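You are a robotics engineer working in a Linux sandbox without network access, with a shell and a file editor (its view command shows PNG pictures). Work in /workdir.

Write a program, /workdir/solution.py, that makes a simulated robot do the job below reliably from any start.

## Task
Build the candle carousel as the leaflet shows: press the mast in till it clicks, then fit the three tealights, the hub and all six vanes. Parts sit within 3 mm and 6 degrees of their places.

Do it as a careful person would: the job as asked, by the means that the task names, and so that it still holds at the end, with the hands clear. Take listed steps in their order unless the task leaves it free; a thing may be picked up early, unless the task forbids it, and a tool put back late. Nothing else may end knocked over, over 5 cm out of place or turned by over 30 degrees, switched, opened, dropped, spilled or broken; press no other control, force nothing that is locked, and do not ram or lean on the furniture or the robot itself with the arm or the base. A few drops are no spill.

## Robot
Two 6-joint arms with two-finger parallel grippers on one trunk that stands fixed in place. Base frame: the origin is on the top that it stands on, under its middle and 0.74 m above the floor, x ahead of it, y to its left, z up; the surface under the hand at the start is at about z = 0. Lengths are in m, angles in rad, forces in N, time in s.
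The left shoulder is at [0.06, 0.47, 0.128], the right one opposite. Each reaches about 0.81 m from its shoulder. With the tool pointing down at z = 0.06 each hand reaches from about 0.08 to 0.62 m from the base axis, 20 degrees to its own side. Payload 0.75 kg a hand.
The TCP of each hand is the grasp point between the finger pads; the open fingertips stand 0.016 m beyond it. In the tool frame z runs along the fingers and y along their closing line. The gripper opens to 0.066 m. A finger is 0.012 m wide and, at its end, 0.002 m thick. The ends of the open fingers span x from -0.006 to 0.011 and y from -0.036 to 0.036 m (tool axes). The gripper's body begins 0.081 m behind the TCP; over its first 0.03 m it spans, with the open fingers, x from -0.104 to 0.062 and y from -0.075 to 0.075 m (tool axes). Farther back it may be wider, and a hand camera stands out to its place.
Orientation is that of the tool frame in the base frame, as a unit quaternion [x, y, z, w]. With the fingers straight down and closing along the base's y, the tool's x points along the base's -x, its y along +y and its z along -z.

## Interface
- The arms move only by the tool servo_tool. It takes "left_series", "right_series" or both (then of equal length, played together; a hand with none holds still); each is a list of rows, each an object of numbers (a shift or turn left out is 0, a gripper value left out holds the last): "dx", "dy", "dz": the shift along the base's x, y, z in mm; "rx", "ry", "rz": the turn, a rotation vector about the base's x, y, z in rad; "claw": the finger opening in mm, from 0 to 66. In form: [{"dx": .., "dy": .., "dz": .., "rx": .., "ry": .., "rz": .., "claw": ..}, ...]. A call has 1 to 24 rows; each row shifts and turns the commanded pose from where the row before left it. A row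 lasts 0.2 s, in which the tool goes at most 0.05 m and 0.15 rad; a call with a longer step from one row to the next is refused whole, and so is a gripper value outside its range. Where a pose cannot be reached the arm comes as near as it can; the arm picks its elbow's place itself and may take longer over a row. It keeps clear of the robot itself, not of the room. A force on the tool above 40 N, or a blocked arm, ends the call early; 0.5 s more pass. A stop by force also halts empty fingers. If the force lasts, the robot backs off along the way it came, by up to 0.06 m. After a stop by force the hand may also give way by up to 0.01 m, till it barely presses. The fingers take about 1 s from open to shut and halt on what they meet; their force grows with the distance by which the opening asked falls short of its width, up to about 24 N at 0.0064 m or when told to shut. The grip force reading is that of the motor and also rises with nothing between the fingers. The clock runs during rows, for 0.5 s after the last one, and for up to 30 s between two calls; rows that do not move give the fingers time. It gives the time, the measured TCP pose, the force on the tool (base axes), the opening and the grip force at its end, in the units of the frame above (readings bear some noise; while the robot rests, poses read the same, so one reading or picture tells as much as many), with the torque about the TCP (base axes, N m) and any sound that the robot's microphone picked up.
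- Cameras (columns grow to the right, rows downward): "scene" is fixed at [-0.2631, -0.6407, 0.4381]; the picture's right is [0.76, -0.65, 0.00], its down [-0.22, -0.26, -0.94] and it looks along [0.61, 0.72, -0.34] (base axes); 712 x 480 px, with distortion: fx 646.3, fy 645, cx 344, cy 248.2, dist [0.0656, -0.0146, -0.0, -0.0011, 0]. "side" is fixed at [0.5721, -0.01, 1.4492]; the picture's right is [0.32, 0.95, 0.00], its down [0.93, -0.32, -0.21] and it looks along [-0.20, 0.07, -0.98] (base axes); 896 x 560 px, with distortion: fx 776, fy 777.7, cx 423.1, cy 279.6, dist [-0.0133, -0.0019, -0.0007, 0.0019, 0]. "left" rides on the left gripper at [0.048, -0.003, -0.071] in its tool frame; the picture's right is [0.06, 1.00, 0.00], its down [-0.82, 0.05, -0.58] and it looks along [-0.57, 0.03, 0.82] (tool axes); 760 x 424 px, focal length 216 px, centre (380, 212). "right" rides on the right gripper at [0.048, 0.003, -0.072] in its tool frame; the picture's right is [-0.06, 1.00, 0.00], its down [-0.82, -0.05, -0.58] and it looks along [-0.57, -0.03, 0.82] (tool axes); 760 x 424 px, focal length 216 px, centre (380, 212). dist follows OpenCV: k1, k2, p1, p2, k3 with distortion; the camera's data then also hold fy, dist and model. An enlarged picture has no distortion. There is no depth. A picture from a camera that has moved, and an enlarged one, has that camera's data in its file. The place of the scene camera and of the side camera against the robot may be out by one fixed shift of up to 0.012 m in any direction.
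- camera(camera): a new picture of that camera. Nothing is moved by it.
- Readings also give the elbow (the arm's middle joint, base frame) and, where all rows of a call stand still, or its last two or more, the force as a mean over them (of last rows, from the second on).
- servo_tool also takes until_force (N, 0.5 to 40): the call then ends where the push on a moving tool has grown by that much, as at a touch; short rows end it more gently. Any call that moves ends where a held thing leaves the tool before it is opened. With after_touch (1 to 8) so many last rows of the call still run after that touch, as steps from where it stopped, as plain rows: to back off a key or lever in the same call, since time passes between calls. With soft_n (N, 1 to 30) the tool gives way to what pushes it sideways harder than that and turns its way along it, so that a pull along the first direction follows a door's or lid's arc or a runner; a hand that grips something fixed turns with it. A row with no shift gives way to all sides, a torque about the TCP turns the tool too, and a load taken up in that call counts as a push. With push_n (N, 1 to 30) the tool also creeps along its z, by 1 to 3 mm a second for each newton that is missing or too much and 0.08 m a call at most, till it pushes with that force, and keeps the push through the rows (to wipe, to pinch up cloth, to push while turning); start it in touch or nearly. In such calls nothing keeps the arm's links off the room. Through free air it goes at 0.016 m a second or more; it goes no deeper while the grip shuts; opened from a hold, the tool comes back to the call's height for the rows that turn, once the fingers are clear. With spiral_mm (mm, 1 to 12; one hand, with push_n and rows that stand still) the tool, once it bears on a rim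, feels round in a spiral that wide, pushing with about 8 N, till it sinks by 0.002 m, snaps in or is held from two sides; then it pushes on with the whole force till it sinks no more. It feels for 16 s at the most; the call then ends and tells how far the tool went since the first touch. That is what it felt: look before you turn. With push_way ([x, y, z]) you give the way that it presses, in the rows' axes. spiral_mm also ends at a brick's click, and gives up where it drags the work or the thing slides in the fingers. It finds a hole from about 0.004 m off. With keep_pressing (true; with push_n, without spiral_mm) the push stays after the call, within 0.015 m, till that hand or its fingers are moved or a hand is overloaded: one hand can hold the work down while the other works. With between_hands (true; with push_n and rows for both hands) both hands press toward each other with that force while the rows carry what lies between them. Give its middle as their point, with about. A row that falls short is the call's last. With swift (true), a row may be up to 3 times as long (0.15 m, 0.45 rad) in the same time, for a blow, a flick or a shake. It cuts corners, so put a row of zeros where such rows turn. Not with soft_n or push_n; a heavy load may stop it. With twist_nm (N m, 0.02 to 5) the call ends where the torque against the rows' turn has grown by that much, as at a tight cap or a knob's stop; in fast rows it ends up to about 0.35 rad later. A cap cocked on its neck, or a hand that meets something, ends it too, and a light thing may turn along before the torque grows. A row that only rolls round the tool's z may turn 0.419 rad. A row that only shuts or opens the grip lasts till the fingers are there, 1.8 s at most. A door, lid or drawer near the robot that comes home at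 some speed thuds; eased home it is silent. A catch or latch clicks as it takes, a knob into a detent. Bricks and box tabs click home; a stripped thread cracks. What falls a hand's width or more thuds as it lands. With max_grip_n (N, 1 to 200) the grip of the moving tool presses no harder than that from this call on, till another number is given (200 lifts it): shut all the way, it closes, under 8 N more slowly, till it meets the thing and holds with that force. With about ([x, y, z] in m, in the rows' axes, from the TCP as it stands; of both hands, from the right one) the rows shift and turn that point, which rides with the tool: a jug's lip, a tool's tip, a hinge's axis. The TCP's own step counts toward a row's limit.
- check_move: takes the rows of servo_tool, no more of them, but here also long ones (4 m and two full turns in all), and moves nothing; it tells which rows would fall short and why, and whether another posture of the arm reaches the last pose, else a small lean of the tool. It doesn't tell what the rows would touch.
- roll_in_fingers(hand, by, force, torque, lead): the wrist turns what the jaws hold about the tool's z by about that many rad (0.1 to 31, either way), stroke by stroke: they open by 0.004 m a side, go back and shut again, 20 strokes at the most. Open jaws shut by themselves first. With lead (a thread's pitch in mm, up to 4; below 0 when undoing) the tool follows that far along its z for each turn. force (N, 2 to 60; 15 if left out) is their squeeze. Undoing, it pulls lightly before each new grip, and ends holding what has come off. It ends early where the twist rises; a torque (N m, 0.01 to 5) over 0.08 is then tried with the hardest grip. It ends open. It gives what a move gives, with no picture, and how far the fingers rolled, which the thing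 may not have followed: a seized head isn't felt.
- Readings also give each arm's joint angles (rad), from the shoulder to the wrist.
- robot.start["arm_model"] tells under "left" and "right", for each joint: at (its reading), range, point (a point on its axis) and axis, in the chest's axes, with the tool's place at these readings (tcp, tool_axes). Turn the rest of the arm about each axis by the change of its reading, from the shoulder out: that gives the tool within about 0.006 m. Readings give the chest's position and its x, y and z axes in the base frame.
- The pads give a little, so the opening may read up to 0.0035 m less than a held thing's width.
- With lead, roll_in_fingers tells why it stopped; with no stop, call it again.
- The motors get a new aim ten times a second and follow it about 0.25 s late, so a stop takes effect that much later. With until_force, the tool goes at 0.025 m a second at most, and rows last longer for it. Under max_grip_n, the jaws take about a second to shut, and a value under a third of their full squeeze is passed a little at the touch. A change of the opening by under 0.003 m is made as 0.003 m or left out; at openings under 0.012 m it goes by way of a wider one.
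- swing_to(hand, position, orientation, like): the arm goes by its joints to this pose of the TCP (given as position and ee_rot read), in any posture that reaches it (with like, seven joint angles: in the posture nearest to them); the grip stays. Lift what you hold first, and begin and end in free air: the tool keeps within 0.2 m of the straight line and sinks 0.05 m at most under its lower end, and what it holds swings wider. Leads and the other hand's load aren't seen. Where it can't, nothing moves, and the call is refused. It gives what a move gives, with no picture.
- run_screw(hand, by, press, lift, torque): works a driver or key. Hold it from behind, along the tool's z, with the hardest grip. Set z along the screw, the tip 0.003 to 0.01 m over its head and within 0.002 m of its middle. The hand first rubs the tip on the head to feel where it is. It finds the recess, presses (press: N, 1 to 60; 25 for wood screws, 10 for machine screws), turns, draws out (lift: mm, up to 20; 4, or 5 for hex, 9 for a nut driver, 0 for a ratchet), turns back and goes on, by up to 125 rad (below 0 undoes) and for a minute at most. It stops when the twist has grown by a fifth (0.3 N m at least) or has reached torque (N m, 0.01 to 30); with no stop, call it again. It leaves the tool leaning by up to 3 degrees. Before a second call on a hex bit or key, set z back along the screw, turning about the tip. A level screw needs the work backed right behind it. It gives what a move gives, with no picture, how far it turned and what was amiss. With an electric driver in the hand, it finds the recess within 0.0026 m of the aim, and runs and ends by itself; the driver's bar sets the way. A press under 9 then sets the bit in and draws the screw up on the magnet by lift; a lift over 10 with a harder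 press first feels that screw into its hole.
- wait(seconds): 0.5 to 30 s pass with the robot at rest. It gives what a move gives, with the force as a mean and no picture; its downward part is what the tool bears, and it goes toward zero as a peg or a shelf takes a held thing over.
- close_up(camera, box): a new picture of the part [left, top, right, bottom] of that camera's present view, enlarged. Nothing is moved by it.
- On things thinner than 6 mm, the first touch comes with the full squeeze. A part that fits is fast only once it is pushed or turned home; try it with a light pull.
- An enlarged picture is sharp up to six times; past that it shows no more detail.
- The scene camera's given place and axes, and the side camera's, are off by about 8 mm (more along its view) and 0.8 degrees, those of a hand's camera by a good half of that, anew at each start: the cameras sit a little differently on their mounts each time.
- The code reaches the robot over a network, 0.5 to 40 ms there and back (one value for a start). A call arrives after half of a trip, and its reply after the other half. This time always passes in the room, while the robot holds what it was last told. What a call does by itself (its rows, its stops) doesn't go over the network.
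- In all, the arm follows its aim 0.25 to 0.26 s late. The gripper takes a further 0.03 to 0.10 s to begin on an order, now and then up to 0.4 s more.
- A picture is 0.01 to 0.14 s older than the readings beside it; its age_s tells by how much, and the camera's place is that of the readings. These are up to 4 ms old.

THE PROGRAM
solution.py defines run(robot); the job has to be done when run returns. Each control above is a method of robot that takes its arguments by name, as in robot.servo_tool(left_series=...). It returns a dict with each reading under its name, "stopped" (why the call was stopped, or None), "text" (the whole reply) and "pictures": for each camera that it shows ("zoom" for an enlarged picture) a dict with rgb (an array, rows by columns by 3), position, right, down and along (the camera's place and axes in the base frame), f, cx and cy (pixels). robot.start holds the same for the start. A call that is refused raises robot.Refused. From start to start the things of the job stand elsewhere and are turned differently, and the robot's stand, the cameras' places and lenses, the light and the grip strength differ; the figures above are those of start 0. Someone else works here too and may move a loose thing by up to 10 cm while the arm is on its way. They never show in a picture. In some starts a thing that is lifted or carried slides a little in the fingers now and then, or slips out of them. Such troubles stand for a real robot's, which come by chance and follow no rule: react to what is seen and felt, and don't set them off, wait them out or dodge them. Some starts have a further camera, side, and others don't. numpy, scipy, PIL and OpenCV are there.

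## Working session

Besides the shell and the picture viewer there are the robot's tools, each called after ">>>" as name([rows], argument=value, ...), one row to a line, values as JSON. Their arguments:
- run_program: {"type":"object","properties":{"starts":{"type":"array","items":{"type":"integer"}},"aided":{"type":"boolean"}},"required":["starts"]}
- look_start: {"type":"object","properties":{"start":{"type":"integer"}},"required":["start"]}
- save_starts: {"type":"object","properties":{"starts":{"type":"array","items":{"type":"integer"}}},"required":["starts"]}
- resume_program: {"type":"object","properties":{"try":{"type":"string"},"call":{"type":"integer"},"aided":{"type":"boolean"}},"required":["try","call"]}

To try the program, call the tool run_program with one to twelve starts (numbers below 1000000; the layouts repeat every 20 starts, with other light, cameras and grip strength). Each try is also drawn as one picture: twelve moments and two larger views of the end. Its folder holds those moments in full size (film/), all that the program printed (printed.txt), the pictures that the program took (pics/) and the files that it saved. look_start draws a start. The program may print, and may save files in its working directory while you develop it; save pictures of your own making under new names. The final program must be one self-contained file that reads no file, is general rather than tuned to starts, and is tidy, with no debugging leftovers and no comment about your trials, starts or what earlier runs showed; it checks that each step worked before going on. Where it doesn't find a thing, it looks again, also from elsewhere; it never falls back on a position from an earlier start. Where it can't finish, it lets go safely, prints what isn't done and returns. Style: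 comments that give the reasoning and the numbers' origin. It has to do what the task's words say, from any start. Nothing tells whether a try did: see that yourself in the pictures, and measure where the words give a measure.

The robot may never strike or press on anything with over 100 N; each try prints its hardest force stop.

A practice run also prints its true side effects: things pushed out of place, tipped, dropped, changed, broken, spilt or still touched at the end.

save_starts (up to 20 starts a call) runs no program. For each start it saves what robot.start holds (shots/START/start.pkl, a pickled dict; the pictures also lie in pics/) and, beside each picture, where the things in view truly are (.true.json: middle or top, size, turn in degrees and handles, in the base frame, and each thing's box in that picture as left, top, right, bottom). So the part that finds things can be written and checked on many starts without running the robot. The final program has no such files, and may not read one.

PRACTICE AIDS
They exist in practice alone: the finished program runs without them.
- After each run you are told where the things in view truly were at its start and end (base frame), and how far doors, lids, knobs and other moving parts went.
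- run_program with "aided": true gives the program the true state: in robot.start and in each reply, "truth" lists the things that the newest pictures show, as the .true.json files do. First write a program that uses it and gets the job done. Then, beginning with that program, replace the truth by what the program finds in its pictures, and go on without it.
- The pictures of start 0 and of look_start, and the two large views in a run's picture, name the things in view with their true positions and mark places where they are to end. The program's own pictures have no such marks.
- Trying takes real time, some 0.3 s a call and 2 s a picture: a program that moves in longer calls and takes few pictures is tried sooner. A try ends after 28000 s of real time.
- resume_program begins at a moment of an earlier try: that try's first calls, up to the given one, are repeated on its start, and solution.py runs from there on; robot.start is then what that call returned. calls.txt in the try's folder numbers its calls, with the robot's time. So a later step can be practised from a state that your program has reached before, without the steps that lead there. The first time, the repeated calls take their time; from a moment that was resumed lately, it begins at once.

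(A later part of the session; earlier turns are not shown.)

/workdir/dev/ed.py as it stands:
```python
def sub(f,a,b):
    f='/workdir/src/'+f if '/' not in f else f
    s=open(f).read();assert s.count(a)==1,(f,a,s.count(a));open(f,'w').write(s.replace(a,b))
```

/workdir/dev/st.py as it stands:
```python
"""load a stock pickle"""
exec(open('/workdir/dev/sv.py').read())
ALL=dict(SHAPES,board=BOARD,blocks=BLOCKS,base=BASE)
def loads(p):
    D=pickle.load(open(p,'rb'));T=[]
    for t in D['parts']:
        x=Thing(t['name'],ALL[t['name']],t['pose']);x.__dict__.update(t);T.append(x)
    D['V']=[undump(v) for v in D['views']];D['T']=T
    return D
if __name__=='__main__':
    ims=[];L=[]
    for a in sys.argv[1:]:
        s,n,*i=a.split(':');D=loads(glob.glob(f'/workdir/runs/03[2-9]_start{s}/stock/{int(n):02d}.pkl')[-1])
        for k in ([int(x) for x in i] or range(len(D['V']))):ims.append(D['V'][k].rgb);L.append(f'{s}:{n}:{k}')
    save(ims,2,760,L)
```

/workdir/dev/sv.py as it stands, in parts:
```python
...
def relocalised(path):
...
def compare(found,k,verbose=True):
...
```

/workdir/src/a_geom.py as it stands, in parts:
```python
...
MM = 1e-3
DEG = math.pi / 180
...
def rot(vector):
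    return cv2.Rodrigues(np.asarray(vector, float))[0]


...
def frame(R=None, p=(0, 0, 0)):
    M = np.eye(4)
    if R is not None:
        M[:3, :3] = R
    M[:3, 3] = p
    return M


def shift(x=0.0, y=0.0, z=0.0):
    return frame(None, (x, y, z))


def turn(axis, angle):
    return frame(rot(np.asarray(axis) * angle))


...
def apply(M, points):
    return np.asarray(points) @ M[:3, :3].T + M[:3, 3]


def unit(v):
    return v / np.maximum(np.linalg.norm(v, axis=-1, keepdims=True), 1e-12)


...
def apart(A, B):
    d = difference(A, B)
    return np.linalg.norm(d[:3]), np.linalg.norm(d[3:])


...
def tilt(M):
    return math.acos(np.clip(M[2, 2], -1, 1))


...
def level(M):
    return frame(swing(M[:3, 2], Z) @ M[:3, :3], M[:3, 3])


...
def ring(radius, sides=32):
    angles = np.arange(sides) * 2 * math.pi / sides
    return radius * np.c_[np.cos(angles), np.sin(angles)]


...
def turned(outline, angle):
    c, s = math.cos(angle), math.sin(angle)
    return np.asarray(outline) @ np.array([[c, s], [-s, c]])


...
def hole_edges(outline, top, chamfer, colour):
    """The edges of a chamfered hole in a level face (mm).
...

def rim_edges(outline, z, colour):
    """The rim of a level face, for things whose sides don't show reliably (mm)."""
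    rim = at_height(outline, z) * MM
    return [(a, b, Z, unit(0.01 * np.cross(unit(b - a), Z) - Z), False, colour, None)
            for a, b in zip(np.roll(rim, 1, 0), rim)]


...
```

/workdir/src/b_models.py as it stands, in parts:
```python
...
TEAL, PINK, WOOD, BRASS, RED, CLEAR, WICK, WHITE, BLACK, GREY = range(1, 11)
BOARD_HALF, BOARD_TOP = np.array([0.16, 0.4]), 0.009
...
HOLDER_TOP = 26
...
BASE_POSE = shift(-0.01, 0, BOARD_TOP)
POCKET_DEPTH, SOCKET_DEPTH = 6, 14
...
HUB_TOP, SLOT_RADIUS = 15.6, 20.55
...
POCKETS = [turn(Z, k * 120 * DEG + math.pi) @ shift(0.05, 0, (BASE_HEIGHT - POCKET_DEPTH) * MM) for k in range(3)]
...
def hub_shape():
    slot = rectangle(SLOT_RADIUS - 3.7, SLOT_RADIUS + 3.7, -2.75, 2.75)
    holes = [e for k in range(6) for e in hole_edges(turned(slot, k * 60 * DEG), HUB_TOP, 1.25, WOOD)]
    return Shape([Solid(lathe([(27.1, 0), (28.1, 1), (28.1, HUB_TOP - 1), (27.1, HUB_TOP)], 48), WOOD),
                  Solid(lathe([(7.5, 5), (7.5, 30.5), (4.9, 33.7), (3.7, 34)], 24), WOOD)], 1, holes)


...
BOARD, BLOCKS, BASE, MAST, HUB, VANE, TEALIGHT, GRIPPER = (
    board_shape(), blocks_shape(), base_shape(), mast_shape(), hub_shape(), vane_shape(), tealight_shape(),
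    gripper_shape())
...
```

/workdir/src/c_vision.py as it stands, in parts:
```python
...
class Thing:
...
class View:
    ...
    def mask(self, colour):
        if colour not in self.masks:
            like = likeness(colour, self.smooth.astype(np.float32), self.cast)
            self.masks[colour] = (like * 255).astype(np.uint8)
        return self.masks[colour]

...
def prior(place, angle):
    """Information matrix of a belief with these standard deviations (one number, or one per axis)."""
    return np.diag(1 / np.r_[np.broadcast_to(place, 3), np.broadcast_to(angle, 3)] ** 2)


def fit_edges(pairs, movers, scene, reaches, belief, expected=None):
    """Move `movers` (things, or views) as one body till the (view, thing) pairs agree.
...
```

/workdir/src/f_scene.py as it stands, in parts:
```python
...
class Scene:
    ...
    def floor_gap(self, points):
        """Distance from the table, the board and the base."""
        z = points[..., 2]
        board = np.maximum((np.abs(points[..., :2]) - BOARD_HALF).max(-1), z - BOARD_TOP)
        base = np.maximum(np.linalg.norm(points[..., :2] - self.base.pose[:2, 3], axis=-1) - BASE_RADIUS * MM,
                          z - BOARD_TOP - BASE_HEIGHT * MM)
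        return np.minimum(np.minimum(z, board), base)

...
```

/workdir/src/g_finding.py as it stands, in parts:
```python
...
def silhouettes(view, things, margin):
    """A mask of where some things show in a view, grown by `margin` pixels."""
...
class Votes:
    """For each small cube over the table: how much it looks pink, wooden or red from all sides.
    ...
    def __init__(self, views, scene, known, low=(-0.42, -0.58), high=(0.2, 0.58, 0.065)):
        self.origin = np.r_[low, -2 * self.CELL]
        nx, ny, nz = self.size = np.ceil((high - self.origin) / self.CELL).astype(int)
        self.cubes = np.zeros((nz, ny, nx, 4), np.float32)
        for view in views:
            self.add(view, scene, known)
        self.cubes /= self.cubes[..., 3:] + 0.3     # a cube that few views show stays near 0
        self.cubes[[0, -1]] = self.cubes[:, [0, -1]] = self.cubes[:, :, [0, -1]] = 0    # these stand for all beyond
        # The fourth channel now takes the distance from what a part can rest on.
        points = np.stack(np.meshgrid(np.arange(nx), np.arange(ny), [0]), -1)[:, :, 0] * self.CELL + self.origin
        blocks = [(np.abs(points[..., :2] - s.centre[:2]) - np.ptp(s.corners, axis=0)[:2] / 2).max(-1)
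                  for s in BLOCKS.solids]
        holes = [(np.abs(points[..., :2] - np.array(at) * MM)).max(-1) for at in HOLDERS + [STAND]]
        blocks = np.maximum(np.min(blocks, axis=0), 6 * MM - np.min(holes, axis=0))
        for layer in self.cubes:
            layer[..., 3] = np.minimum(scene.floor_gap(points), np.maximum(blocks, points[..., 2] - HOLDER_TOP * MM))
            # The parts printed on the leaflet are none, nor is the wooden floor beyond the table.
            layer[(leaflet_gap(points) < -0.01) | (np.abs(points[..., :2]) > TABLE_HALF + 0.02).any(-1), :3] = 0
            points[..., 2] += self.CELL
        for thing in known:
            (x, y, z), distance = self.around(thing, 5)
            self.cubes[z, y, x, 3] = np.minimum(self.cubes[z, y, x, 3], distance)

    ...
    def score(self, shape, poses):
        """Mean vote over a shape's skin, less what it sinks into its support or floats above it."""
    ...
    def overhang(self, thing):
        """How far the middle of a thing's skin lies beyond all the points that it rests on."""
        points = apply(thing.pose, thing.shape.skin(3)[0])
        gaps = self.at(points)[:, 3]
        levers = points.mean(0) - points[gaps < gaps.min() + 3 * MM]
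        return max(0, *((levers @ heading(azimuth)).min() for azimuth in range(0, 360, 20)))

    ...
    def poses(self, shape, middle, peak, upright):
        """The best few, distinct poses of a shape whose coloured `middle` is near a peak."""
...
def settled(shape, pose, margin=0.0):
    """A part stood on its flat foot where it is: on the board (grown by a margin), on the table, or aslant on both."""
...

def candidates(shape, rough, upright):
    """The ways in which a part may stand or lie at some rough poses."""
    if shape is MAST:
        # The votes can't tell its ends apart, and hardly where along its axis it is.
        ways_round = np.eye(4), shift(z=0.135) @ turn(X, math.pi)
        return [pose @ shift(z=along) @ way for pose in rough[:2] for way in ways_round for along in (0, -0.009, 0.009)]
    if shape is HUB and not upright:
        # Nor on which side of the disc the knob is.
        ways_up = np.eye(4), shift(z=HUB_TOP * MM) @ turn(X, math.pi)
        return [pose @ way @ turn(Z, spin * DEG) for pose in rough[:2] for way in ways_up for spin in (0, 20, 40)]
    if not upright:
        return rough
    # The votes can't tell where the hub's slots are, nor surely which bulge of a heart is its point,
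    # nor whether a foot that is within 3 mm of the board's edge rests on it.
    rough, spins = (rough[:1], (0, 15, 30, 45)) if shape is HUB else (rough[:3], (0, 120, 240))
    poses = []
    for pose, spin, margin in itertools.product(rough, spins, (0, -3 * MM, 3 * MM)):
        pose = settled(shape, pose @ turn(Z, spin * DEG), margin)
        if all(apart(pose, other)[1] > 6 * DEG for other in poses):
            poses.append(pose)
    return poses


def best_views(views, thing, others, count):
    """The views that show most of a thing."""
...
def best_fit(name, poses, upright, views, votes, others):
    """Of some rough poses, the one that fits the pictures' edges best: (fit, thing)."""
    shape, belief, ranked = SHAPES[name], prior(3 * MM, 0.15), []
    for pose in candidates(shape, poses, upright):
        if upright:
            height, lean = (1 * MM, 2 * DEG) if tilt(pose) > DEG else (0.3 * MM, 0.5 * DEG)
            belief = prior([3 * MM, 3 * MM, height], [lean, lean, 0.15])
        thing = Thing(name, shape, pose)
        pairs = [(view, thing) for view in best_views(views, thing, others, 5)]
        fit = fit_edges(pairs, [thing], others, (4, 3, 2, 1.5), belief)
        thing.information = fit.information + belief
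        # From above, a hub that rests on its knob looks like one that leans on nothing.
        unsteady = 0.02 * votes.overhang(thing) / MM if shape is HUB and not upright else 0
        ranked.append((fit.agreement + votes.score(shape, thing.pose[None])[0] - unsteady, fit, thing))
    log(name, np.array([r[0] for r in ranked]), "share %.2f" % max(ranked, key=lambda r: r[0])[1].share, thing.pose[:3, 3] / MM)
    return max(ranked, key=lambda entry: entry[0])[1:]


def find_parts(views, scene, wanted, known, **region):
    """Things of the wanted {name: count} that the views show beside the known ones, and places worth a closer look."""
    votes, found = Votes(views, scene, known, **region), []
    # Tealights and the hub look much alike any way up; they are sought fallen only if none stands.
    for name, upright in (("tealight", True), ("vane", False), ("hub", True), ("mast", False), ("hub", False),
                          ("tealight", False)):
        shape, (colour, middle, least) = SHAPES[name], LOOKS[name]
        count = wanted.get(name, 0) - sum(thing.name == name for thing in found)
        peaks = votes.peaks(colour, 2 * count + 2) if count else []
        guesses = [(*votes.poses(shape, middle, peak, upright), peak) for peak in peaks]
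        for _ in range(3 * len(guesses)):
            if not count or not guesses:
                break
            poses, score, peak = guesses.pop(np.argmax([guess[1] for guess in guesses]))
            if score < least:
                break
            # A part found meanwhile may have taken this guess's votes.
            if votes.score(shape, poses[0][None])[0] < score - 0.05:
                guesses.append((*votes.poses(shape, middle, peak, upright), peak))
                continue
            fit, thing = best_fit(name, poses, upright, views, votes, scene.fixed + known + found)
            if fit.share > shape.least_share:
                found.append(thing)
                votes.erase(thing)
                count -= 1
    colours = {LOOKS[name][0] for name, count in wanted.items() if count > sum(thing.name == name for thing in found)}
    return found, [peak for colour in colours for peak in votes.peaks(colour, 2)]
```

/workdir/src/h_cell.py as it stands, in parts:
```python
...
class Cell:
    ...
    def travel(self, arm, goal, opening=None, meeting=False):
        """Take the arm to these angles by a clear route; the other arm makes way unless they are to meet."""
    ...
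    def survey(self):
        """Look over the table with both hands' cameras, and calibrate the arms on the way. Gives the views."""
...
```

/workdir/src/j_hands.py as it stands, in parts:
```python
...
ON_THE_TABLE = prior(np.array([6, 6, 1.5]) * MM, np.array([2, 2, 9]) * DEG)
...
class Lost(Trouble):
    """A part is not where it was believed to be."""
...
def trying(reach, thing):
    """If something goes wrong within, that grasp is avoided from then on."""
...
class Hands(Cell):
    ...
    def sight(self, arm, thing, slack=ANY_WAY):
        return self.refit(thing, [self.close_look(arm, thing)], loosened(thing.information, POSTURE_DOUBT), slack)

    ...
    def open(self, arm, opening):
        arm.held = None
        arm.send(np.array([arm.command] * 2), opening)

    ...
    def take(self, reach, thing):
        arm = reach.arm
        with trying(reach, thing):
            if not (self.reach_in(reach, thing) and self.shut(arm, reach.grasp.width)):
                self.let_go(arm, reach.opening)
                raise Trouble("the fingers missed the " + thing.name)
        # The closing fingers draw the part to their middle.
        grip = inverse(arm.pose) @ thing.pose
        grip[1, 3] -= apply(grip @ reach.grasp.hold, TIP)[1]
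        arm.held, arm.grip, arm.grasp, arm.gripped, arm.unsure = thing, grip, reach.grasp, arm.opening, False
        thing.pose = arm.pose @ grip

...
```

```bash
cd /workdir; ls runs/*/survey.pkl | wc -l; ls runs/*/survey.pkl.loc | tr '\n' ' '; grep -ln "find_parts" dev/*.py; python3 - <<'E'
exec(open('/workdir/dev/ed.py').read())
sub('a_geom.py','''def rim_edges(''','''def from_below(edges):
    """The edges of a hole at height 0, for a face that looks down."""
    return [(*(vector * [1, 1, -1] for vector in edge[:4]), *edge[4:6], -0.4 * MM) for edge in edges]


def rim_edges(''')
sub('b_models.py','''    holes = [e for k in range(6) for e in hole_edges(turned(slot, k * 60 * DEG), HUB_TOP, 1.25, WOOD)]
''','''    slots = [turned(slot, k * 60 * DEG) for k in range(6)]
    holes = [e for outline in slots for e in hole_edges(outline, HUB_TOP, 1.25, WOOD)]
    holes += from_below([e for outline in slots + [ring(2.4, 12)] for e in hole_edges(outline, 0, 0.1, WOOD)])
''')
sub('g_finding.py','''        for layer in self.cubes:
            layer[..., 3] = np.minimum(scene.floor_gap(points), np.maximum(blocks, points[..., 2] - HOLDER_TOP * MM))
''','''        in_pocket = np.any([np.linalg.norm(points[..., :2] - (BASE_POSE @ pocket)[:2, 3], axis=-1) < 0.024
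                            for pocket in POCKETS], axis=0)
        for layer in self.cubes:
            floor = scene.floor_gap(points + in_pocket[..., None] * POCKET_DEPTH * MM * Z)
            layer[..., 3] = np.minimum(floor, np.maximum(blocks, points[..., 2] - HOLDER_TOP * MM))
''')
sub('g_finding.py','''def candidates(shape''','''def is_raised(pose):
    """Whether a standing part is too high to be on the board: it is on the base, a block or another part."""
    return pose[2, 3] > BOARD_TOP + 0.007


def candidates(shape''')
sub('g_finding.py','''    poses = []
    for pose, spin, margin in itertools.product(rough, spins, (0, -3 * MM, 3 * MM)):
        pose = settled(shape, pose @ turn(Z, spin * DEG), margin)
        if all(apart(pose, other)[1] > 6 * DEG for other in poses):
            poses.append(pose)
    return poses
''','''    rough, poses = [pose @ turn(Z, spin * DEG) for pose in rough for spin in spins], []
    for pose, margin in itertools.product(rough, (0, -3 * MM, 3 * MM)):
        pose = settled(shape, pose, margin)
        if all(apart(pose, other)[1] > 6 * DEG for other in poses):
            poses.append(pose)
    return poses + [way for pose in rough if is_raised(pose) for way in (pose, level(pose))]
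''')
sub('g_finding.py','''        if upright:
            height, lean = (1 * MM, 2 * DEG) if tilt(pose) > DEG else (0.3 * MM, 0.5 * DEG)
            belief = prior([3 * MM, 3 * MM, height], [lean, lean, 0.15])
''','''        if upright:
            height, lean = (3, 6) if is_raised(pose) else (1, 2) if tilt(pose) > DEG else (0.3, 0.5)
            belief = prior(np.array([3, 3, height]) * MM, np.array([lean, lean, 9]) * DEG)
''')
sub('g_finding.py','''            if fit.share > shape.least_share:
                found''','''            if fit.share > shape.least_share and votes.score(shape, thing.pose[None])[0] > 0:
                found''')
E
cat > dev/t79.py <<'E'
"""survey regression: python3 dev/t79.py [paths]"""
exec(open('/workdir/dev/sv.py').read())
np.set_printoptions(precision=1,suppress=True,linewidth=200)
def log(*a):pass
paths=sys.argv[1:] or sorted(p[:-4] for p in glob.glob('/workdir/runs/*/survey.pkl.loc'))
for p in paths:
    k=int(p.split('start')[1].split('/')[0]);V,D=relocalised(p);sc=Scene([]);t0=time.time()
    votes=[];S=Votes.score
    found,h=find_parts(V,sc,{'tealight':3,'hub':1,'vane':6},list(sc.parts))
    c=compare(found,k)
    bad=[(n,np.round(w/MM),e) for n,w,e in c if e is None or np.abs(e[:3]).max()>2.5 or np.abs(e[3:]).max()>6]
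    print(p[-26:],len(found),'%.0fs'%(time.time()-t0),bad,flush=True)
E
python3 dev/t78.py hub 100 102 103 106 128 131 132 134 135 > /tmp/hub_after.txt 2>&1 &
python3 dev/t78.py tealight 104 107 127 131 132 134 135 > /tmp/tea_after.txt 2>&1; wait; grep -v "\-- true" /tmp/hub_after.txt| cut -c1-200 ; echo; cut -c1-200 /tmp/tea_after.txt
```

```text
38
runs/014_start21/survey.pkl.loc runs/014_start25/survey.pkl.loc runs/014_start30/survey.pkl.loc runs/014_start34/survey.pkl.loc runs/014_start35/survey.pkl.loc runs/014_start36/survey.pkl.loc runs/014_start37/survey.pkl.loc runs/014_start38/survey.pkl.loc dev/final_0525.py
dev/t30.py
dev/t32.py
dev/t33.py
dev/t78.py
dev/x_1.py
dev/x_4.py
dev/x_6.py
100:9 2 views 4s ['at [-113.  111.   25.] tilt 142 ERR 0.7 true tilt 140']
102:5 2 views 2s ['at [ 65. 117.  36.] tilt 29 ERR 2.0 true tilt 29']
103:5 2 views 2s ['at [ 42. 114.  33.] tilt 25 ERR 2.8 true tilt 22']
106:7 2 views 1s ['at [-170.   50.   23.] tilt 17 ERR 1.4 true tilt 16']
128:4 2 views 3s ['at [-13. 147.  25.] tilt 141 ERR 0.8 true tilt 140']
128:5 2 views 3s ['at [-34. 206.  25.] tilt 141 ERR 0.6 true tilt 140']
131:16 2 views 4s ['at [57. 89. 40.] tilt 41 ERR 19.3 true tilt 140']
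132:20 2 views 1s ['at [-114.   81.   25.] tilt 0 ERR 1.1 true tilt 0']
132:21 2 views 4s ['at [-51.  16.  52.] tilt 119 ERR 0.5 true tilt 120']
132:33 2 views 5s ['at [-50.  16.  52.] tilt 119 ERR 0.5 true tilt 120']
134:5 2 views 4s ['at [121. 128.  39.] tilt 55 ERR 20.2 true tilt 140']
134:6 2 views 5s ['at [ 74. 212.  26.] tilt 140 ERR 1.1 true tilt 140']
134:7 2 views 2s ['at [-63. 158.  41.] tilt 14 ERR 15.3 true tilt 180']
134:8 2 views 2s ['at [-64. 159.  40.] tilt 16 ERR 14.3 true tilt 180']
134:9 2 views 2s ['at [-64. 159.  40.] tilt 21 ERR 13.6 true tilt 180']
135:5 2 views 1s ['at [ 73. 118.  38.] tilt 31 ERR 0.4 true tilt 31']
135:6 2 views 2s ['at [140.  49.  39.] tilt 26 ERR 16.0 true tilt 140']

104:3 2 views 2s ['at [ 7. 46. 38.] tilt 13 ERR 2.3 true tilt 14']
104:4 3 views 2s ['at [ 7. 46. 38.] tilt 11 ERR 2.5 true tilt 14']
107:14 2 views 1s ['at [-262.   15.   12.] tilt 1 ERR 0.4 true tilt 0']
107:15 2 views 1s ['at [-68. 200.  33.] tilt 107 ERR 14.1 true tilt 0']
107:16 3 views 2s ['-- true', [(array([-59.,   0.,  35.]), 0)], 'hints', [[-71.0, 198.0, 38.0], [-64.0, 170.0, 85.0]]]
107:17 4 views 3s ['-- true', [(array([-59.,   0.,  35.]), 0)], 'hints', [[-71.0, 208.0, 28.0], [-66.0, 180.0, 67.0]]]
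107:18 16 views 3s ['at [-71. 208.  21.] tilt 1 ERR 1.3 true tilt 0']
127:3 2 views 1s ['at [-215.  142.   11.] tilt 0 ERR 1.3 true tilt 0']
127:4 2 views 1s ['at [-229.  -58.   12.] tilt 0 ERR 0.4 true tilt 0']
127:5 2 views 1s ['at [-4. 47. 42.] tilt 1 ERR 1.0 true tilt 0']
131:3 2 views 2s ['at [ 20. -40.  40.] tilt 12 ERR 0.1 true tilt 14']
131:4 2 views 1s ['at [-122. -107.   21.] tilt 0 ERR 0.3 true tilt 0']
131:5 2 views 1s ['at [ 14. -44.  34.] tilt 2 ERR 0.9 true tilt 0']
131:6 3 views 2s ['at [ 14. -44.  34.] tilt 2 ERR 0.7 true tilt 0']
131:7 4 views 2s ['at [ 14. -44.  34.] tilt 2 ERR 0.8 true tilt 0']
131:8 14 views 4s ['at [ 14. -44.  33.] tilt 2 ERR 1.8 true tilt 0']
131:9 2 views 2s ['at [ 14. -43.  34.] tilt 1 ERR 1.5 true tilt 0']
131:10 3 views 2s ['at [ 14. -44.  34.] tilt 2 ERR 1.2 true tilt 0']
131:11 4 views 2s ['at [ 14. -44.  34.] tilt 2 ERR 1.0 true tilt 0']
131:12 16 views 4s ['at [ 14. -44.  33.] tilt 1 ERR 2.1 true tilt 0']
131:13 2 views 1s ['at [ 14. -44.  34.] tilt 3 ERR 1.5 true tilt 0']
131:14 3 views 2s ['at [ 14. -44.  33.] tilt 2 ERR 1.7 true tilt 0']
131:15 4 views 2s ['at [ 14. -44.  33.] tilt 2 ERR 1.7 true tilt 0']
132:3 2 views 1s ['at [-60.  44.  40.] tilt 3 ERR 0.9 true tilt 0']
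132:4 2 views 1s ['at [-37. 271.  21.] tilt 0 ERR 0.5 true tilt 0']
132:5 2 views 2s ['at [-60.  44.  40.] tilt 4 ERR 1.0 true tilt 0']
132:6 2 views 2s ['at [-60.  43.  41.] tilt 2 ERR 0.5 true tilt 0']
132:7 3 views 2s ['at [-60.  44.  41.] tilt 1 ERR 0.6 true tilt 0']
132:8 4 views 2s ['at [-60.  44.  41.] tilt 1 ERR 0.6 true tilt 0']
132:9 10 views 3s ['at [-60.  43.  41.] tilt 2 ERR 0.5 true tilt 0']
132:10 2 views 1s ['at [-60.  43.  40.] tilt 2 ERR 1.3 true tilt 0']
132:11 2 views 1s ['at [-60.  44.  40.] tilt 3 ERR 1.2 true tilt 0']
132:12 3 views 2s ['at [-60.  43.  40.] tilt 2 ERR 1.0 true tilt 0']
132:13 4 views 2s ['at [-60.  43.  40.] tilt 2 ERR 0.9 true tilt 0']
132:14 10 views 3s ['at [-60.  44.  41.] tilt 2 ERR 0.6 true tilt 0']
132:15 2 views 1s ['at [-60.  43.  41.] tilt 1 ERR 0.6 true tilt 0']
132:16 2 views 1s ['at [-60.  44.  40.] tilt 2 ERR 1.3 true tilt 0']
132:17 2 views 1s ['at [-60.  43.  41.] tilt 0 ERR 0.3 true tilt 0']
132:18 2 views 1s ['at [-60.  43.  41.] tilt 1 ERR 0.6 true tilt 0']
132:19 2 views 1s ['at [-60.  44.  40.] tilt 1 ERR 1.5 true tilt 0']
132:21 2 views 1s ['-- true', [(array([-60.,   0.,  35.]), 0)], 'hints', [[-104.0, 33.0, 27.0], [-121.0, 55.0, 17.0]]]
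132:22 3 views 1s ['-- true', [(array([-60.,   0.,  35.]), 0)], 'hints', [[-104.0, 35.0, 26.0], [-121.0, 58.0, 17.0]]]
132:23 4 views 1s ['-- true', [(array([-60.,   0.,  35.]), 0)], 'hints', [[-104.0, 35.0, 27.0], [-121.0, 58.0, 17.0]]]
132:24 2 views 1s ['-- true', [(array([-60.,   0.,  35.]), 0)], 'hints', [[-101.0, 35.0, 32.0], [-96.0, 63.0, 24.0]]]
132:25 3 views 1s ['-- true', [(array([-60.,   0.,  35.]), 0)], 'hints', [[-101.0, 40.0, 28.0], [-99.0, 68.0, 15.0]]]
132:26 4 views 1s ['-- true', [(array([-60.,   0.,  35.]), 0)], 'hints', [[-101.0, 40.0, 28.0], [-99.0, 68.0, 15.0]]]
132:27 2 views 1s ['-- true', [(array([-60.,   0.,  35.]), 0)], 'hints', [[-100.0, 37.0, 28.0], [-88.0, 62.0, 18.0]]]
132:28 3 views 1s ['-- true', [(array([-60.,   0.,  35.]), 0)], 'hints', [[-100.0, 37.0, 28.0], [-88.0, 62.0, 17.0]]]
132:29 4 views 1s ['-- true', [(array([-60.,   0.,  35.]), 0)], 'hints', [[-100.0, 37.0, 30.0], [-98.0, 65.0, 22.0]]]
132:30 2 views 1s ['-- true', [(array([-60.,   0.,  35.]), 0)], 'hints', [[-103.0, 35.0, 33.0], [-98.0, 62.0, 25.0]]]
132:31 3 views 1s ['-- true', [(array([-60.,   0.,  35.]), 0)], 'hints', [[-103.0, 37.0, 31.0], [-98.0, 65.0, 20.0]]]
132:32 4 views 1s ['-- true', [(array([-60.,   0.,  35.]), 0)], 'hints', [[-103.0, 37.0, 30.0], [-98.0, 65.0, 21.0]]]
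132:33 2 views 1s ['-- true', [(array([-60.,   0.,  35.]), 0)], 'hints', [[-101.0, 34.0, 29.0], [-88.0, 9.0, 53.0]]]
132:34 3 views 1s ['-- true', [(array([-60.,   0.,  35.]), 0)], 'hints', [[-101.0, 34.0, 30.0], [-88.0, 9.0, 53.0]]]
132:35 4 views 1s ['-- true', [(array([-60.,   0.,  35.]), 0)], 'hints', [[-101.0, 36.0, 29.0], [-88.0, 61.0, 20.0]]]
132:36 2 views 0s ['-- true', [(array([-60.,   0.,  35.]), 0)], 'hints', [[-101.0, 36.0, 29.0], [-88.0, 61.0, 17.0]]]
132:37 3 views 1s ['-- true', [(array([-60.,   0.,  35.]), 0)], 'hints', [[-101.0, 36.0, 28.0], [-98.0, 64.0, 19.0]]]
132:38 4 views 1s ['-- true', [(array([-60.,   0.,  35.]), 0)], 'hints', [[-101.0, 36.0, 30.0], [-98.0, 64.0, 23.0]]]
132:39 2 views 0s ['-- true', [(array([-60.,   0.,  35.]), 0)], 'hints', []]
132:40 3 views 0s ['-- true', [(array([-60.,   0.,  35.]), 0)], 'hints', []]
132:41 4 views 1s ['-- true', [(array([-60.,   0.,  35.]), 0)], 'hints', [[-95.0, 47.0, 32.0], [-97.0, 75.0, 45.0]]]
132:42 2 views 0s ['-- true', [(array([-60.,   0.,  35.]), 0)], 'hints', [[-95.0, 40.0, 23.0]]]
132:43 3 views 1s ['-- true', [(array([-60.,   0.,  35.]), 0)], 'hints', [[-97.0, 45.0, 34.0], [-110.0, 20.0, 20.0]]]
132:44 4 views 1s ['-- true', [(array([-60.,   0.,  35.]), 0)], 'hints', [[-100.0, 45.0, 31.0], [-112.0, 20.0, 19.0]]]
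134:3 2 views 1s ['at [-92.  -2.  42.] tilt 3 ERR 1.3 true tilt 0']
134:4 2 views 1s ['at [-53. 167.  21.] tilt 0 ERR 0.7 true tilt 0']
135:3 2 views 1s ['at [-77.   5.  40.] tilt 5 ERR 1.3 true tilt 0']
135:4 2 views 1s ['at [-107.   24.   21.] tilt 0 ERR 0.6 true tilt 0']
```

```bash
cd /workdir; python3 - <<'E'
exec(open('/workdir/dev/ed.py').read())
sub('g_finding.py','''    return poses + [way for pose in rough if is_raised(pose) for way in (pose, level(pose))]
''','''    return poses + [way for pose in rough if shape is TEALIGHT and is_raised(pose) for way in (pose, level(pose))]
''')
E
cat > dev/t80.py <<'E'
"""list hub candidates with all measures"""
__name__='x';exec(open('/workdir/dev/st.py').read())
np.set_printoptions(precision=2,suppress=True,linewidth=200)
def log(*a):pass
def overlap(thing,views,others,colour):
    both=either=0
    for view in views:
        margin=int(0.02*view.f/np.linalg.norm(thing.middle-view.pose[:3,3]))
        clear=1-silhouettes(view,view.blockers+[t for t in others if t.shape not in (BOARD,BASE)],2)
        own,seen=silhouettes(view,[thing],0)*clear,silhouettes(view,[thing],margin)*clear*view.mask(colour)/255
        both,either=both+(own*seen).sum(),either+np.maximum(own,seen).sum()
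    return both/max(either,1)
_bf=best_fit
def best_fit(name, poses, upright, views, votes, others):
    if upright:return _bf(name, poses, upright, views, votes, others)
    rows=[]
    for pose in candidates(HUB,poses,False):
        thing=Thing(name,HUB,pose);V=best_views(views,thing,others,5)
        fit=fit_edges([(v,thing) for v in V],[thing],others,(4,3,2,1.5),prior(3*MM,.15))
        err=np.linalg.norm(apply(thing.pose,[0,0,.017])+D['origin']-T['centre'])/MM
        rows.append((err,tilt(pose)/DEG,tilt(thing.pose)/DEG,fit.share,fit.agreement,votes.score(HUB,thing.pose[None])[0],votes.overhang(thing)/MM,overlap(thing,V,others,WOOD)))
    print('  err tilt0 tilt share agree votes overhang overlap; true tilt',T['tilt']);print(np.array(sorted(rows,key=lambda r:-r[4]))[:8])
    return _bf(name, poses, upright, views, votes, others)
for a in sys.argv[1:]:
    s,n=a.split(':');D=loads(glob.glob(f'/workdir/runs/03[2-9]_start{s}/stock/{int(n):02d}.pkl')[-1]);print(a)
    TT=D['truth'];TT=TT['things'] if isinstance(TT,dict) else TT;T=[t for t in TT if 'hub' in t['name']][0]
    sc=Scene([]);sc.arms=[];sc.parts=D['T'];find_parts(D['V'],sc,{'hub':1},list(sc.parts),**D['region'])
E
python3 dev/t80.py 131:16 134:5 134:7 134:8 135:6 103:5 109:4
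```

```text
131:16
  err tilt0 tilt share agree votes overhang overlap; true tilt 140
[[ 19.31  49.48  41.02   0.65   0.58   0.57   0.     0.78]
 [  1.49 130.52 124.99   0.55   0.44   0.72   8.16   0.85]
 [  1.63 130.52 124.86   0.55   0.41   0.7    7.37   0.84]
 [  1.83 130.52 124.8    0.55   0.41   0.71   7.78   0.85]
 [ 17.82  49.48  54.78   0.47   0.35   0.6    5.09   0.72]
 [ 17.5   49.48  55.44   0.44   0.33   0.6    3.13   0.73]]
134:5
  err tilt0 tilt share agree votes overhang overlap; true tilt 140
[[  2.59 121.07 124.97   0.63   0.48   0.68   8.8    0.84]
 [ 20.15  58.93  58.87   0.58   0.47   0.6    3.14   0.76]
 [  3.07 121.07 124.48   0.59   0.44   0.66   9.22   0.83]
 [ 20.21  58.93  54.92   0.56   0.43   0.66   3.23   0.79]
 [  2.83 121.07 123.91   0.59   0.42   0.73   8.03   0.84]
 [  3.85 126.14 130.53   0.54   0.4    0.73   9.12   0.81]
 [ 19.76  58.93  61.11   0.52   0.4    0.61   2.01   0.76]
 [  4.9  126.14 128.06   0.48   0.37   0.76   9.11   0.77]]
134:7
  err tilt0 tilt share agree votes overhang overlap; true tilt 180
[[ 15.68  54.9   46.97   0.52   0.4    0.75   6.4    0.73]
 [  9.95 125.1  125.96   0.47   0.39   0.75   9.59   0.73]
 [  7.45 125.1  136.42   0.49   0.38   0.75   0.     0.77]
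 [ 15.71  54.9   45.36   0.5    0.37   0.74   7.91   0.74]
 [ 15.18  54.9   53.1    0.5    0.36   0.75   5.43   0.7 ]
 [ 10.04 125.1  124.66   0.48   0.36   0.76   6.36   0.75]
 [ 10.19 119.66 120.65   0.44   0.35   0.75   8.1    0.78]
 [ 15.99  60.34  59.79   0.45   0.33   0.74   3.07   0.74]]
  err tilt0 tilt share agree votes overhang overlap; true tilt 180
[[  6.47 136.39 144.     0.59   0.47   0.75   0.     0.82]
 [ 15.62  43.61  36.94   0.57   0.47   0.7   11.49   0.82]
 [ 15.39  43.61  35.39   0.56   0.46   0.71   6.52   0.84]
 [  6.46 136.39 144.81   0.6    0.45   0.75   0.     0.83]
 [  6.55 136.39 144.65   0.54   0.42   0.77   0.     0.81]
 [ 15.12  43.61  36.55   0.55   0.41   0.73  11.62   0.81]
 [ 15.99  52.08  47.79   0.49   0.39   0.73   6.7    0.77]
 [  8.44 127.92 131.71   0.49   0.37   0.72   0.     0.76]]
134:8
  err tilt0 tilt share agree votes overhang overlap; true tilt 180
[[ 10.99 109.72 111.39   0.53   0.39   0.76   3.11   0.81]
 [ 11.02 109.72 111.69   0.55   0.39   0.74   2.63   0.81]
 [ 10.73 109.72 112.81   0.51   0.37   0.75   4.1    0.8 ]
 [ 15.14  70.28  69.38   0.53   0.37   0.74   0.     0.78]
 [ 15.52  70.28  69.32   0.52   0.36   0.75   0.     0.78]
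 [ 14.45  87.78  86.07   0.51   0.36   0.73   0.     0.8 ]
 [ 12.42  87.78  91.83   0.46   0.35   0.76   0.     0.81]
 [ 15.17  70.28  68.65   0.5    0.35   0.75   0.     0.78]]
  err tilt0 tilt share agree votes overhang overlap; true tilt 180
[[ 17.08  76.78  66.74   0.53   0.39   0.7    0.     0.75]
 [ 11.03 103.22 111.52   0.51   0.38   0.75   3.08   0.8 ]
 [ 11.15 103.22 111.65   0.51   0.37   0.73   2.94   0.8 ]
 [ 15.97  76.78  69.01   0.5    0.37   0.74   0.     0.77]
 [ 11.31  89.78  92.12   0.49   0.35   0.77   0.     0.81]
 [ 12.05 103.22 103.38   0.46   0.34   0.73   0.31   0.8 ]
 [ 14.42  90.22  88.21   0.49   0.34   0.76   0.     0.8 ]
 [ 12.73  89.78  88.5    0.46   0.34   0.75   0.     0.81]]
  err tilt0 tilt share agree votes overhang overlap; true tilt 180
[[  7.86 125.31 133.55   0.49   0.39   0.74  12.3    0.79]
 [  8.36 125.31 132.15   0.5    0.39   0.73  11.37   0.78]
 [ 14.75  94.77 100.18   0.53   0.38   0.74   0.     0.81]
 [ 13.73  85.23  81.     0.51   0.37   0.77   0.     0.81]
 [ 14.84  54.69  48.01   0.48   0.36   0.74   7.07   0.8 ]
 [ 15.39  54.69  47.13   0.47   0.36   0.76   8.51   0.81]
 [ 13.29  94.77  97.97   0.45   0.35   0.77   0.     0.82]
 [ 14.73  94.77 100.31   0.48   0.34   0.75   0.     0.81]]
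  err tilt0 tilt share agree votes overhang overlap; true tilt 180
[[  7.63 121.07 128.25   0.58   0.47   0.74   9.49   0.74]
 [ 17.56  58.93  52.69   0.57   0.44   0.7    5.19   0.72]
 [  8.11 121.07 125.84   0.54   0.43   0.74   8.24   0.75]
 [ 15.94  58.93  59.51   0.54   0.4    0.74   2.68   0.75]
 [  8.72 121.07 122.67   0.49   0.39   0.75   8.56   0.76]
 [ 15.87  58.93  59.69   0.51   0.38   0.74   3.1    0.75]
 [ 15.76  70.17  65.12   0.45   0.34   0.74   0.     0.71]
 [  9.13 109.83 114.43   0.42   0.33   0.76   4.     0.73]]
135:6
  err tilt0 tilt share agree votes overhang overlap; true tilt 140
[[  3.12 138.44 142.93   0.62   0.51   0.75   0.     0.87]
 [  2.96 138.44 142.17   0.58   0.49   0.76   0.     0.87]
 [ 18.71  41.56  37.     0.63   0.47   0.68  11.03   0.86]
 [ 17.85  41.56  37.11   0.58   0.47   0.73   9.51   0.88]
 [  5.22 120.64 129.05   0.54   0.45   0.72   8.14   0.85]
 [  5.23 120.64 130.71   0.57   0.45   0.74   9.01   0.85]
 [  3.73 138.44 141.1    0.61   0.44   0.73   0.     0.85]
 [ 20.61  59.36  50.49   0.57   0.44   0.68   6.66   0.85]]
103:5
109:4
  err tilt0 tilt share agree votes overhang overlap; true tilt 140
[[ 18.82  53.1   48.18   0.51   0.35   0.46   7.04   0.73]
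 [  5.73 126.9  130.74   0.44   0.33   0.33   9.63   0.6 ]
 [ 17.75  53.1   51.49   0.46   0.32   0.47   3.79   0.68]
 [ 18.21  53.1   51.86   0.48   0.31   0.46   6.52   0.7 ]
 [ 19.77  76.07  80.36   0.41   0.29   0.36   0.     0.7 ]
 [ 21.29  76.07  75.98   0.39   0.27   0.36   0.     0.66]
 [  7.4  103.93 105.81   0.42   0.26   0.36   0.81   0.57]
 [  6.77 103.93 103.66   0.43   0.26   0.35   0.2    0.61]]
  err tilt0 tilt share agree votes overhang overlap; true tilt 140
[[  5.01 121.66 132.29   0.6    0.58   0.27   8.38   0.93]
 [ 35.42  58.34  52.55   0.51   0.41   0.34  19.77   0.9 ]
 [ 36.61  58.34  56.07   0.47   0.38   0.36  20.63   0.88]
 [ 36.78  58.34  54.01   0.51   0.37   0.36  20.97   0.9 ]
 [ 21.29 121.66 122.06   0.41   0.35   0.23  21.1    0.83]
 [ 18.18 121.66 125.52   0.44   0.34   0.22  23.2    0.85]
 [ 22.34  76.2   76.76   0.35   0.3    0.46   0.     0.66]
 [ 11.88 103.8  102.21   0.36   0.23   0.44   0.     0.6 ]]
  err tilt0 tilt share agree votes overhang overlap; true tilt 140
[[ 41.52 108.31 111.25   0.42   0.32   0.19   9.72   0.73]
 [ 39.3  108.31 110.22   0.43   0.32   0.2   11.83   0.74]
 [ 50.73  71.69  70.88   0.37   0.31   0.3    7.8    0.79]
 [ 48.43  71.69  68.24   0.35   0.3    0.28   9.65   0.8 ]
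 [ 47.9   71.69  70.22   0.38   0.28   0.31   9.91   0.8 ]
 [ 40.52 108.31 112.69   0.34   0.27   0.17   9.76   0.74]
 [ 58.86  89.76  85.27   0.27   0.19   0.2    0.     0.53]
 [ 54.28  90.24  94.16   0.28   0.19   0.22   0.     0.56]]
```

```bash
cd /workdir; python3 - <<'E'
exec(open('/workdir/dev/ed.py').read())
sub('g_finding.py','''        # Nor on which side of the disc the knob is.
        ways_up = np.eye(4), shift(z=HUB_TOP * MM) @ turn(X, math.pi)
        return [pose @ way @ turn(Z, spin * DEG) for pose in rough[:2] for way in ways_up for spin in (0, 20, 40)]
''','''        # Nor on which side of the disc the knob is. On level ground it rests on knob and rim, or on the knob alone.
        poses = [pose @ way for pose in rough[:2] for way in (np.eye(4), shift(z=HUB_TOP * MM) @ turn(X, math.pi))]
        poses += [toppled(pose, lean * DEG) for pose in poses if tilt(pose) > 90 * DEG for lean in (140, 180)]
        return [pose @ turn(Z, spin * DEG) for pose in poses for spin in (0, 20, 40)]
''')
sub('g_finding.py','''def is_raised(pose):''','''def toppled(pose, lean):
    """The hub turned about its disc's middle to lean so far, and set on the board or the table."""
    middle = HUB_TOP / 2 * MM * Z
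    R = rot(unit(np.cross(Z, pose[:3, 2])) * (lean - tilt(pose))) @ pose[:3, :3]
    pose = frame(R, apply(pose, middle) - R @ middle)
    return shift(z=BOARD_TOP * np.all(np.abs(pose[:2, 3]) < BOARD_HALF) - apply(pose, HUB.corners)[:, 2].min()) @ pose


def is_raised(pose):''')
E
python3 dev/t78.py hub 100 102 103 106 109 128  > /tmp/hub_after.txt 2>&1 &
python3 dev/t78.py hub 129:27 129:28 131 132 134 135 > /tmp/hub_after2.txt 2>&1; wait;  cat /tmp/hub_after.txt /tmp/hub_after2.txt | grep -v "\-- true" | cut -c1-200
```

```text
100:9 2 views 4s ['at [-113.  111.   25.] tilt 142 ERR 0.7 true tilt 140']
102:5 2 views 3s ['at [ 65. 117.  37.] tilt 29 ERR 1.3 true tilt 29']
103:5 2 views 2s ['at [ 48. 119.  26.] tilt 0 ERR 13.2 true tilt 22']
106:7 2 views 2s ['at [-170.   50.   23.] tilt 17 ERR 1.4 true tilt 16']
128:4 2 views 3s ['at [-13. 147.  25.] tilt 141 ERR 0.8 true tilt 140']
128:5 2 views 3s ['at [-34. 206.  25.] tilt 141 ERR 0.6 true tilt 140']
129:27 2 views 4s ['at [-178.   13.   17.] tilt 140 ERR 0.6 true tilt 140']
129:28 2 views 4s ['at [-102.  -68.   24.] tilt 142 ERR 1.6 true tilt 140']
131:16 2 views 3s ['at [46. 84. 25.] tilt 141 ERR 0.8 true tilt 140']
132:20 2 views 1s ['at [-114.   81.   25.] tilt 0 ERR 1.1 true tilt 0']
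132:21 2 views 4s ['at [-51.  16.  52.] tilt 119 ERR 0.5 true tilt 120']
132:33 2 views 3s ['at [-50.  16.  52.] tilt 119 ERR 0.5 true tilt 120']
134:5 2 views 3s ['at [136. 126.  26.] tilt 140 ERR 0.9 true tilt 140']
134:6 2 views 3s ['at [ 74. 212.  26.] tilt 140 ERR 1.1 true tilt 140']
134:7 2 views 3s ['at [-63. 159.  26.] tilt 179 ERR 0.3 true tilt 180']
134:8 2 views 3s ['at [-63. 159.  26.] tilt 180 ERR 0.5 true tilt 180']
134:9 2 views 3s ['at [-63. 159.  26.] tilt 180 ERR 0.5 true tilt 180']
135:5 2 views 2s ['at [ 73. 118.  38.] tilt 32 ERR 0.2 true tilt 31']
135:6 2 views 3s ['at [138.  57.  24.] tilt 142 ERR 2.7 true tilt 140']
```

```bash
cd /workdir; python3 - <<'E'
exec(open('/workdir/dev/ed.py').read())
sub('j_hands.py','''        arm = reach.arm
        with trying(reach, thing):
            self.travel(arm, reach.hover, reach.opening)
        # A poor fit may mean that from afar a part was taken to lie the wrong way up.
        if self.sight(arm, thing, ON_THE_TABLE) < thing.shape.least_share + 0.13 * (not thing.seen_closely):
            raise Lost(thing)
''','''        arm = reach.arm
        with trying(reach, thing):
            self.travel(arm, reach.hover, reach.opening)
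        # A poor fit, or three failed grasps, may mean that the part was taken to lie the wrong way up.
        share = self.sight(arm, thing, ON_THE_TABLE)
        if share < thing.shape.least_share + 0.13 * (not thing.seen_closely) or len(thing.shunned) >= 3:
            raise Lost(thing)
''')
E
ls runs/*/survey.pkl | tr '\n' ' '; (python3 dev/t79.py runs/014_start{21,25,30,34}/survey.pkl > /tmp/a.txt 2>&1 &  python3 dev/t79.py runs/014_start{35,36,37,38}/survey.pkl > /tmp/b.txt 2>&1; wait); cat /tmp/a.txt /tmp/b.txt
```

```text
runs/010_start0/survey.pkl runs/010_start1/survey.pkl runs/010_start2/survey.pkl runs/010_start3/survey.pkl runs/010_start4/survey.pkl runs/010_start5/survey.pkl runs/010_start6/survey.pkl runs/010_start7/survey.pkl runs/010_start8/survey.pkl runs/010_start9/survey.pkl runs/013_start20/survey.pkl runs/013_start21/survey.pkl runs/013_start22/survey.pkl runs/013_start23/survey.pkl runs/013_start25/survey.pkl runs/013_start26/survey.pkl runs/013_start27/survey.pkl runs/013_start28/survey.pkl runs/013_start30/survey.pkl runs/013_start31/survey.pkl runs/013_start32/survey.pkl runs/013_start33/survey.pkl runs/014_start21/survey.pkl runs/014_start25/survey.pkl runs/014_start30/survey.pkl runs/014_start34/survey.pkl runs/014_start35/survey.pkl runs/014_start36/survey.pkl runs/014_start37/survey.pkl runs/014_start38/survey.pkl runs/015_start21/survey.pkl runs/015_start25/survey.pkl runs/018_start25/survey.pkl runs/018_start30/survey.pkl runs/020_start25/survey.pkl runs/020_start30/survey.pkl runs/020_start34/survey.pkl runs/020_start36/survey.pkl uns/014_start21/survey.pkl 10 10s []
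uns/014_start25/survey.pkl 10 10s []
uns/014_start30/survey.pkl 10 10s []
uns/014_start34/survey.pkl 10 9s []
uns/014_start35/survey.pkl 10 10s []
uns/014_start36/survey.pkl 10 9s []
uns/014_start37/survey.pkl 10 10s []
uns/014_start38/survey.pkl 10 9s []
```

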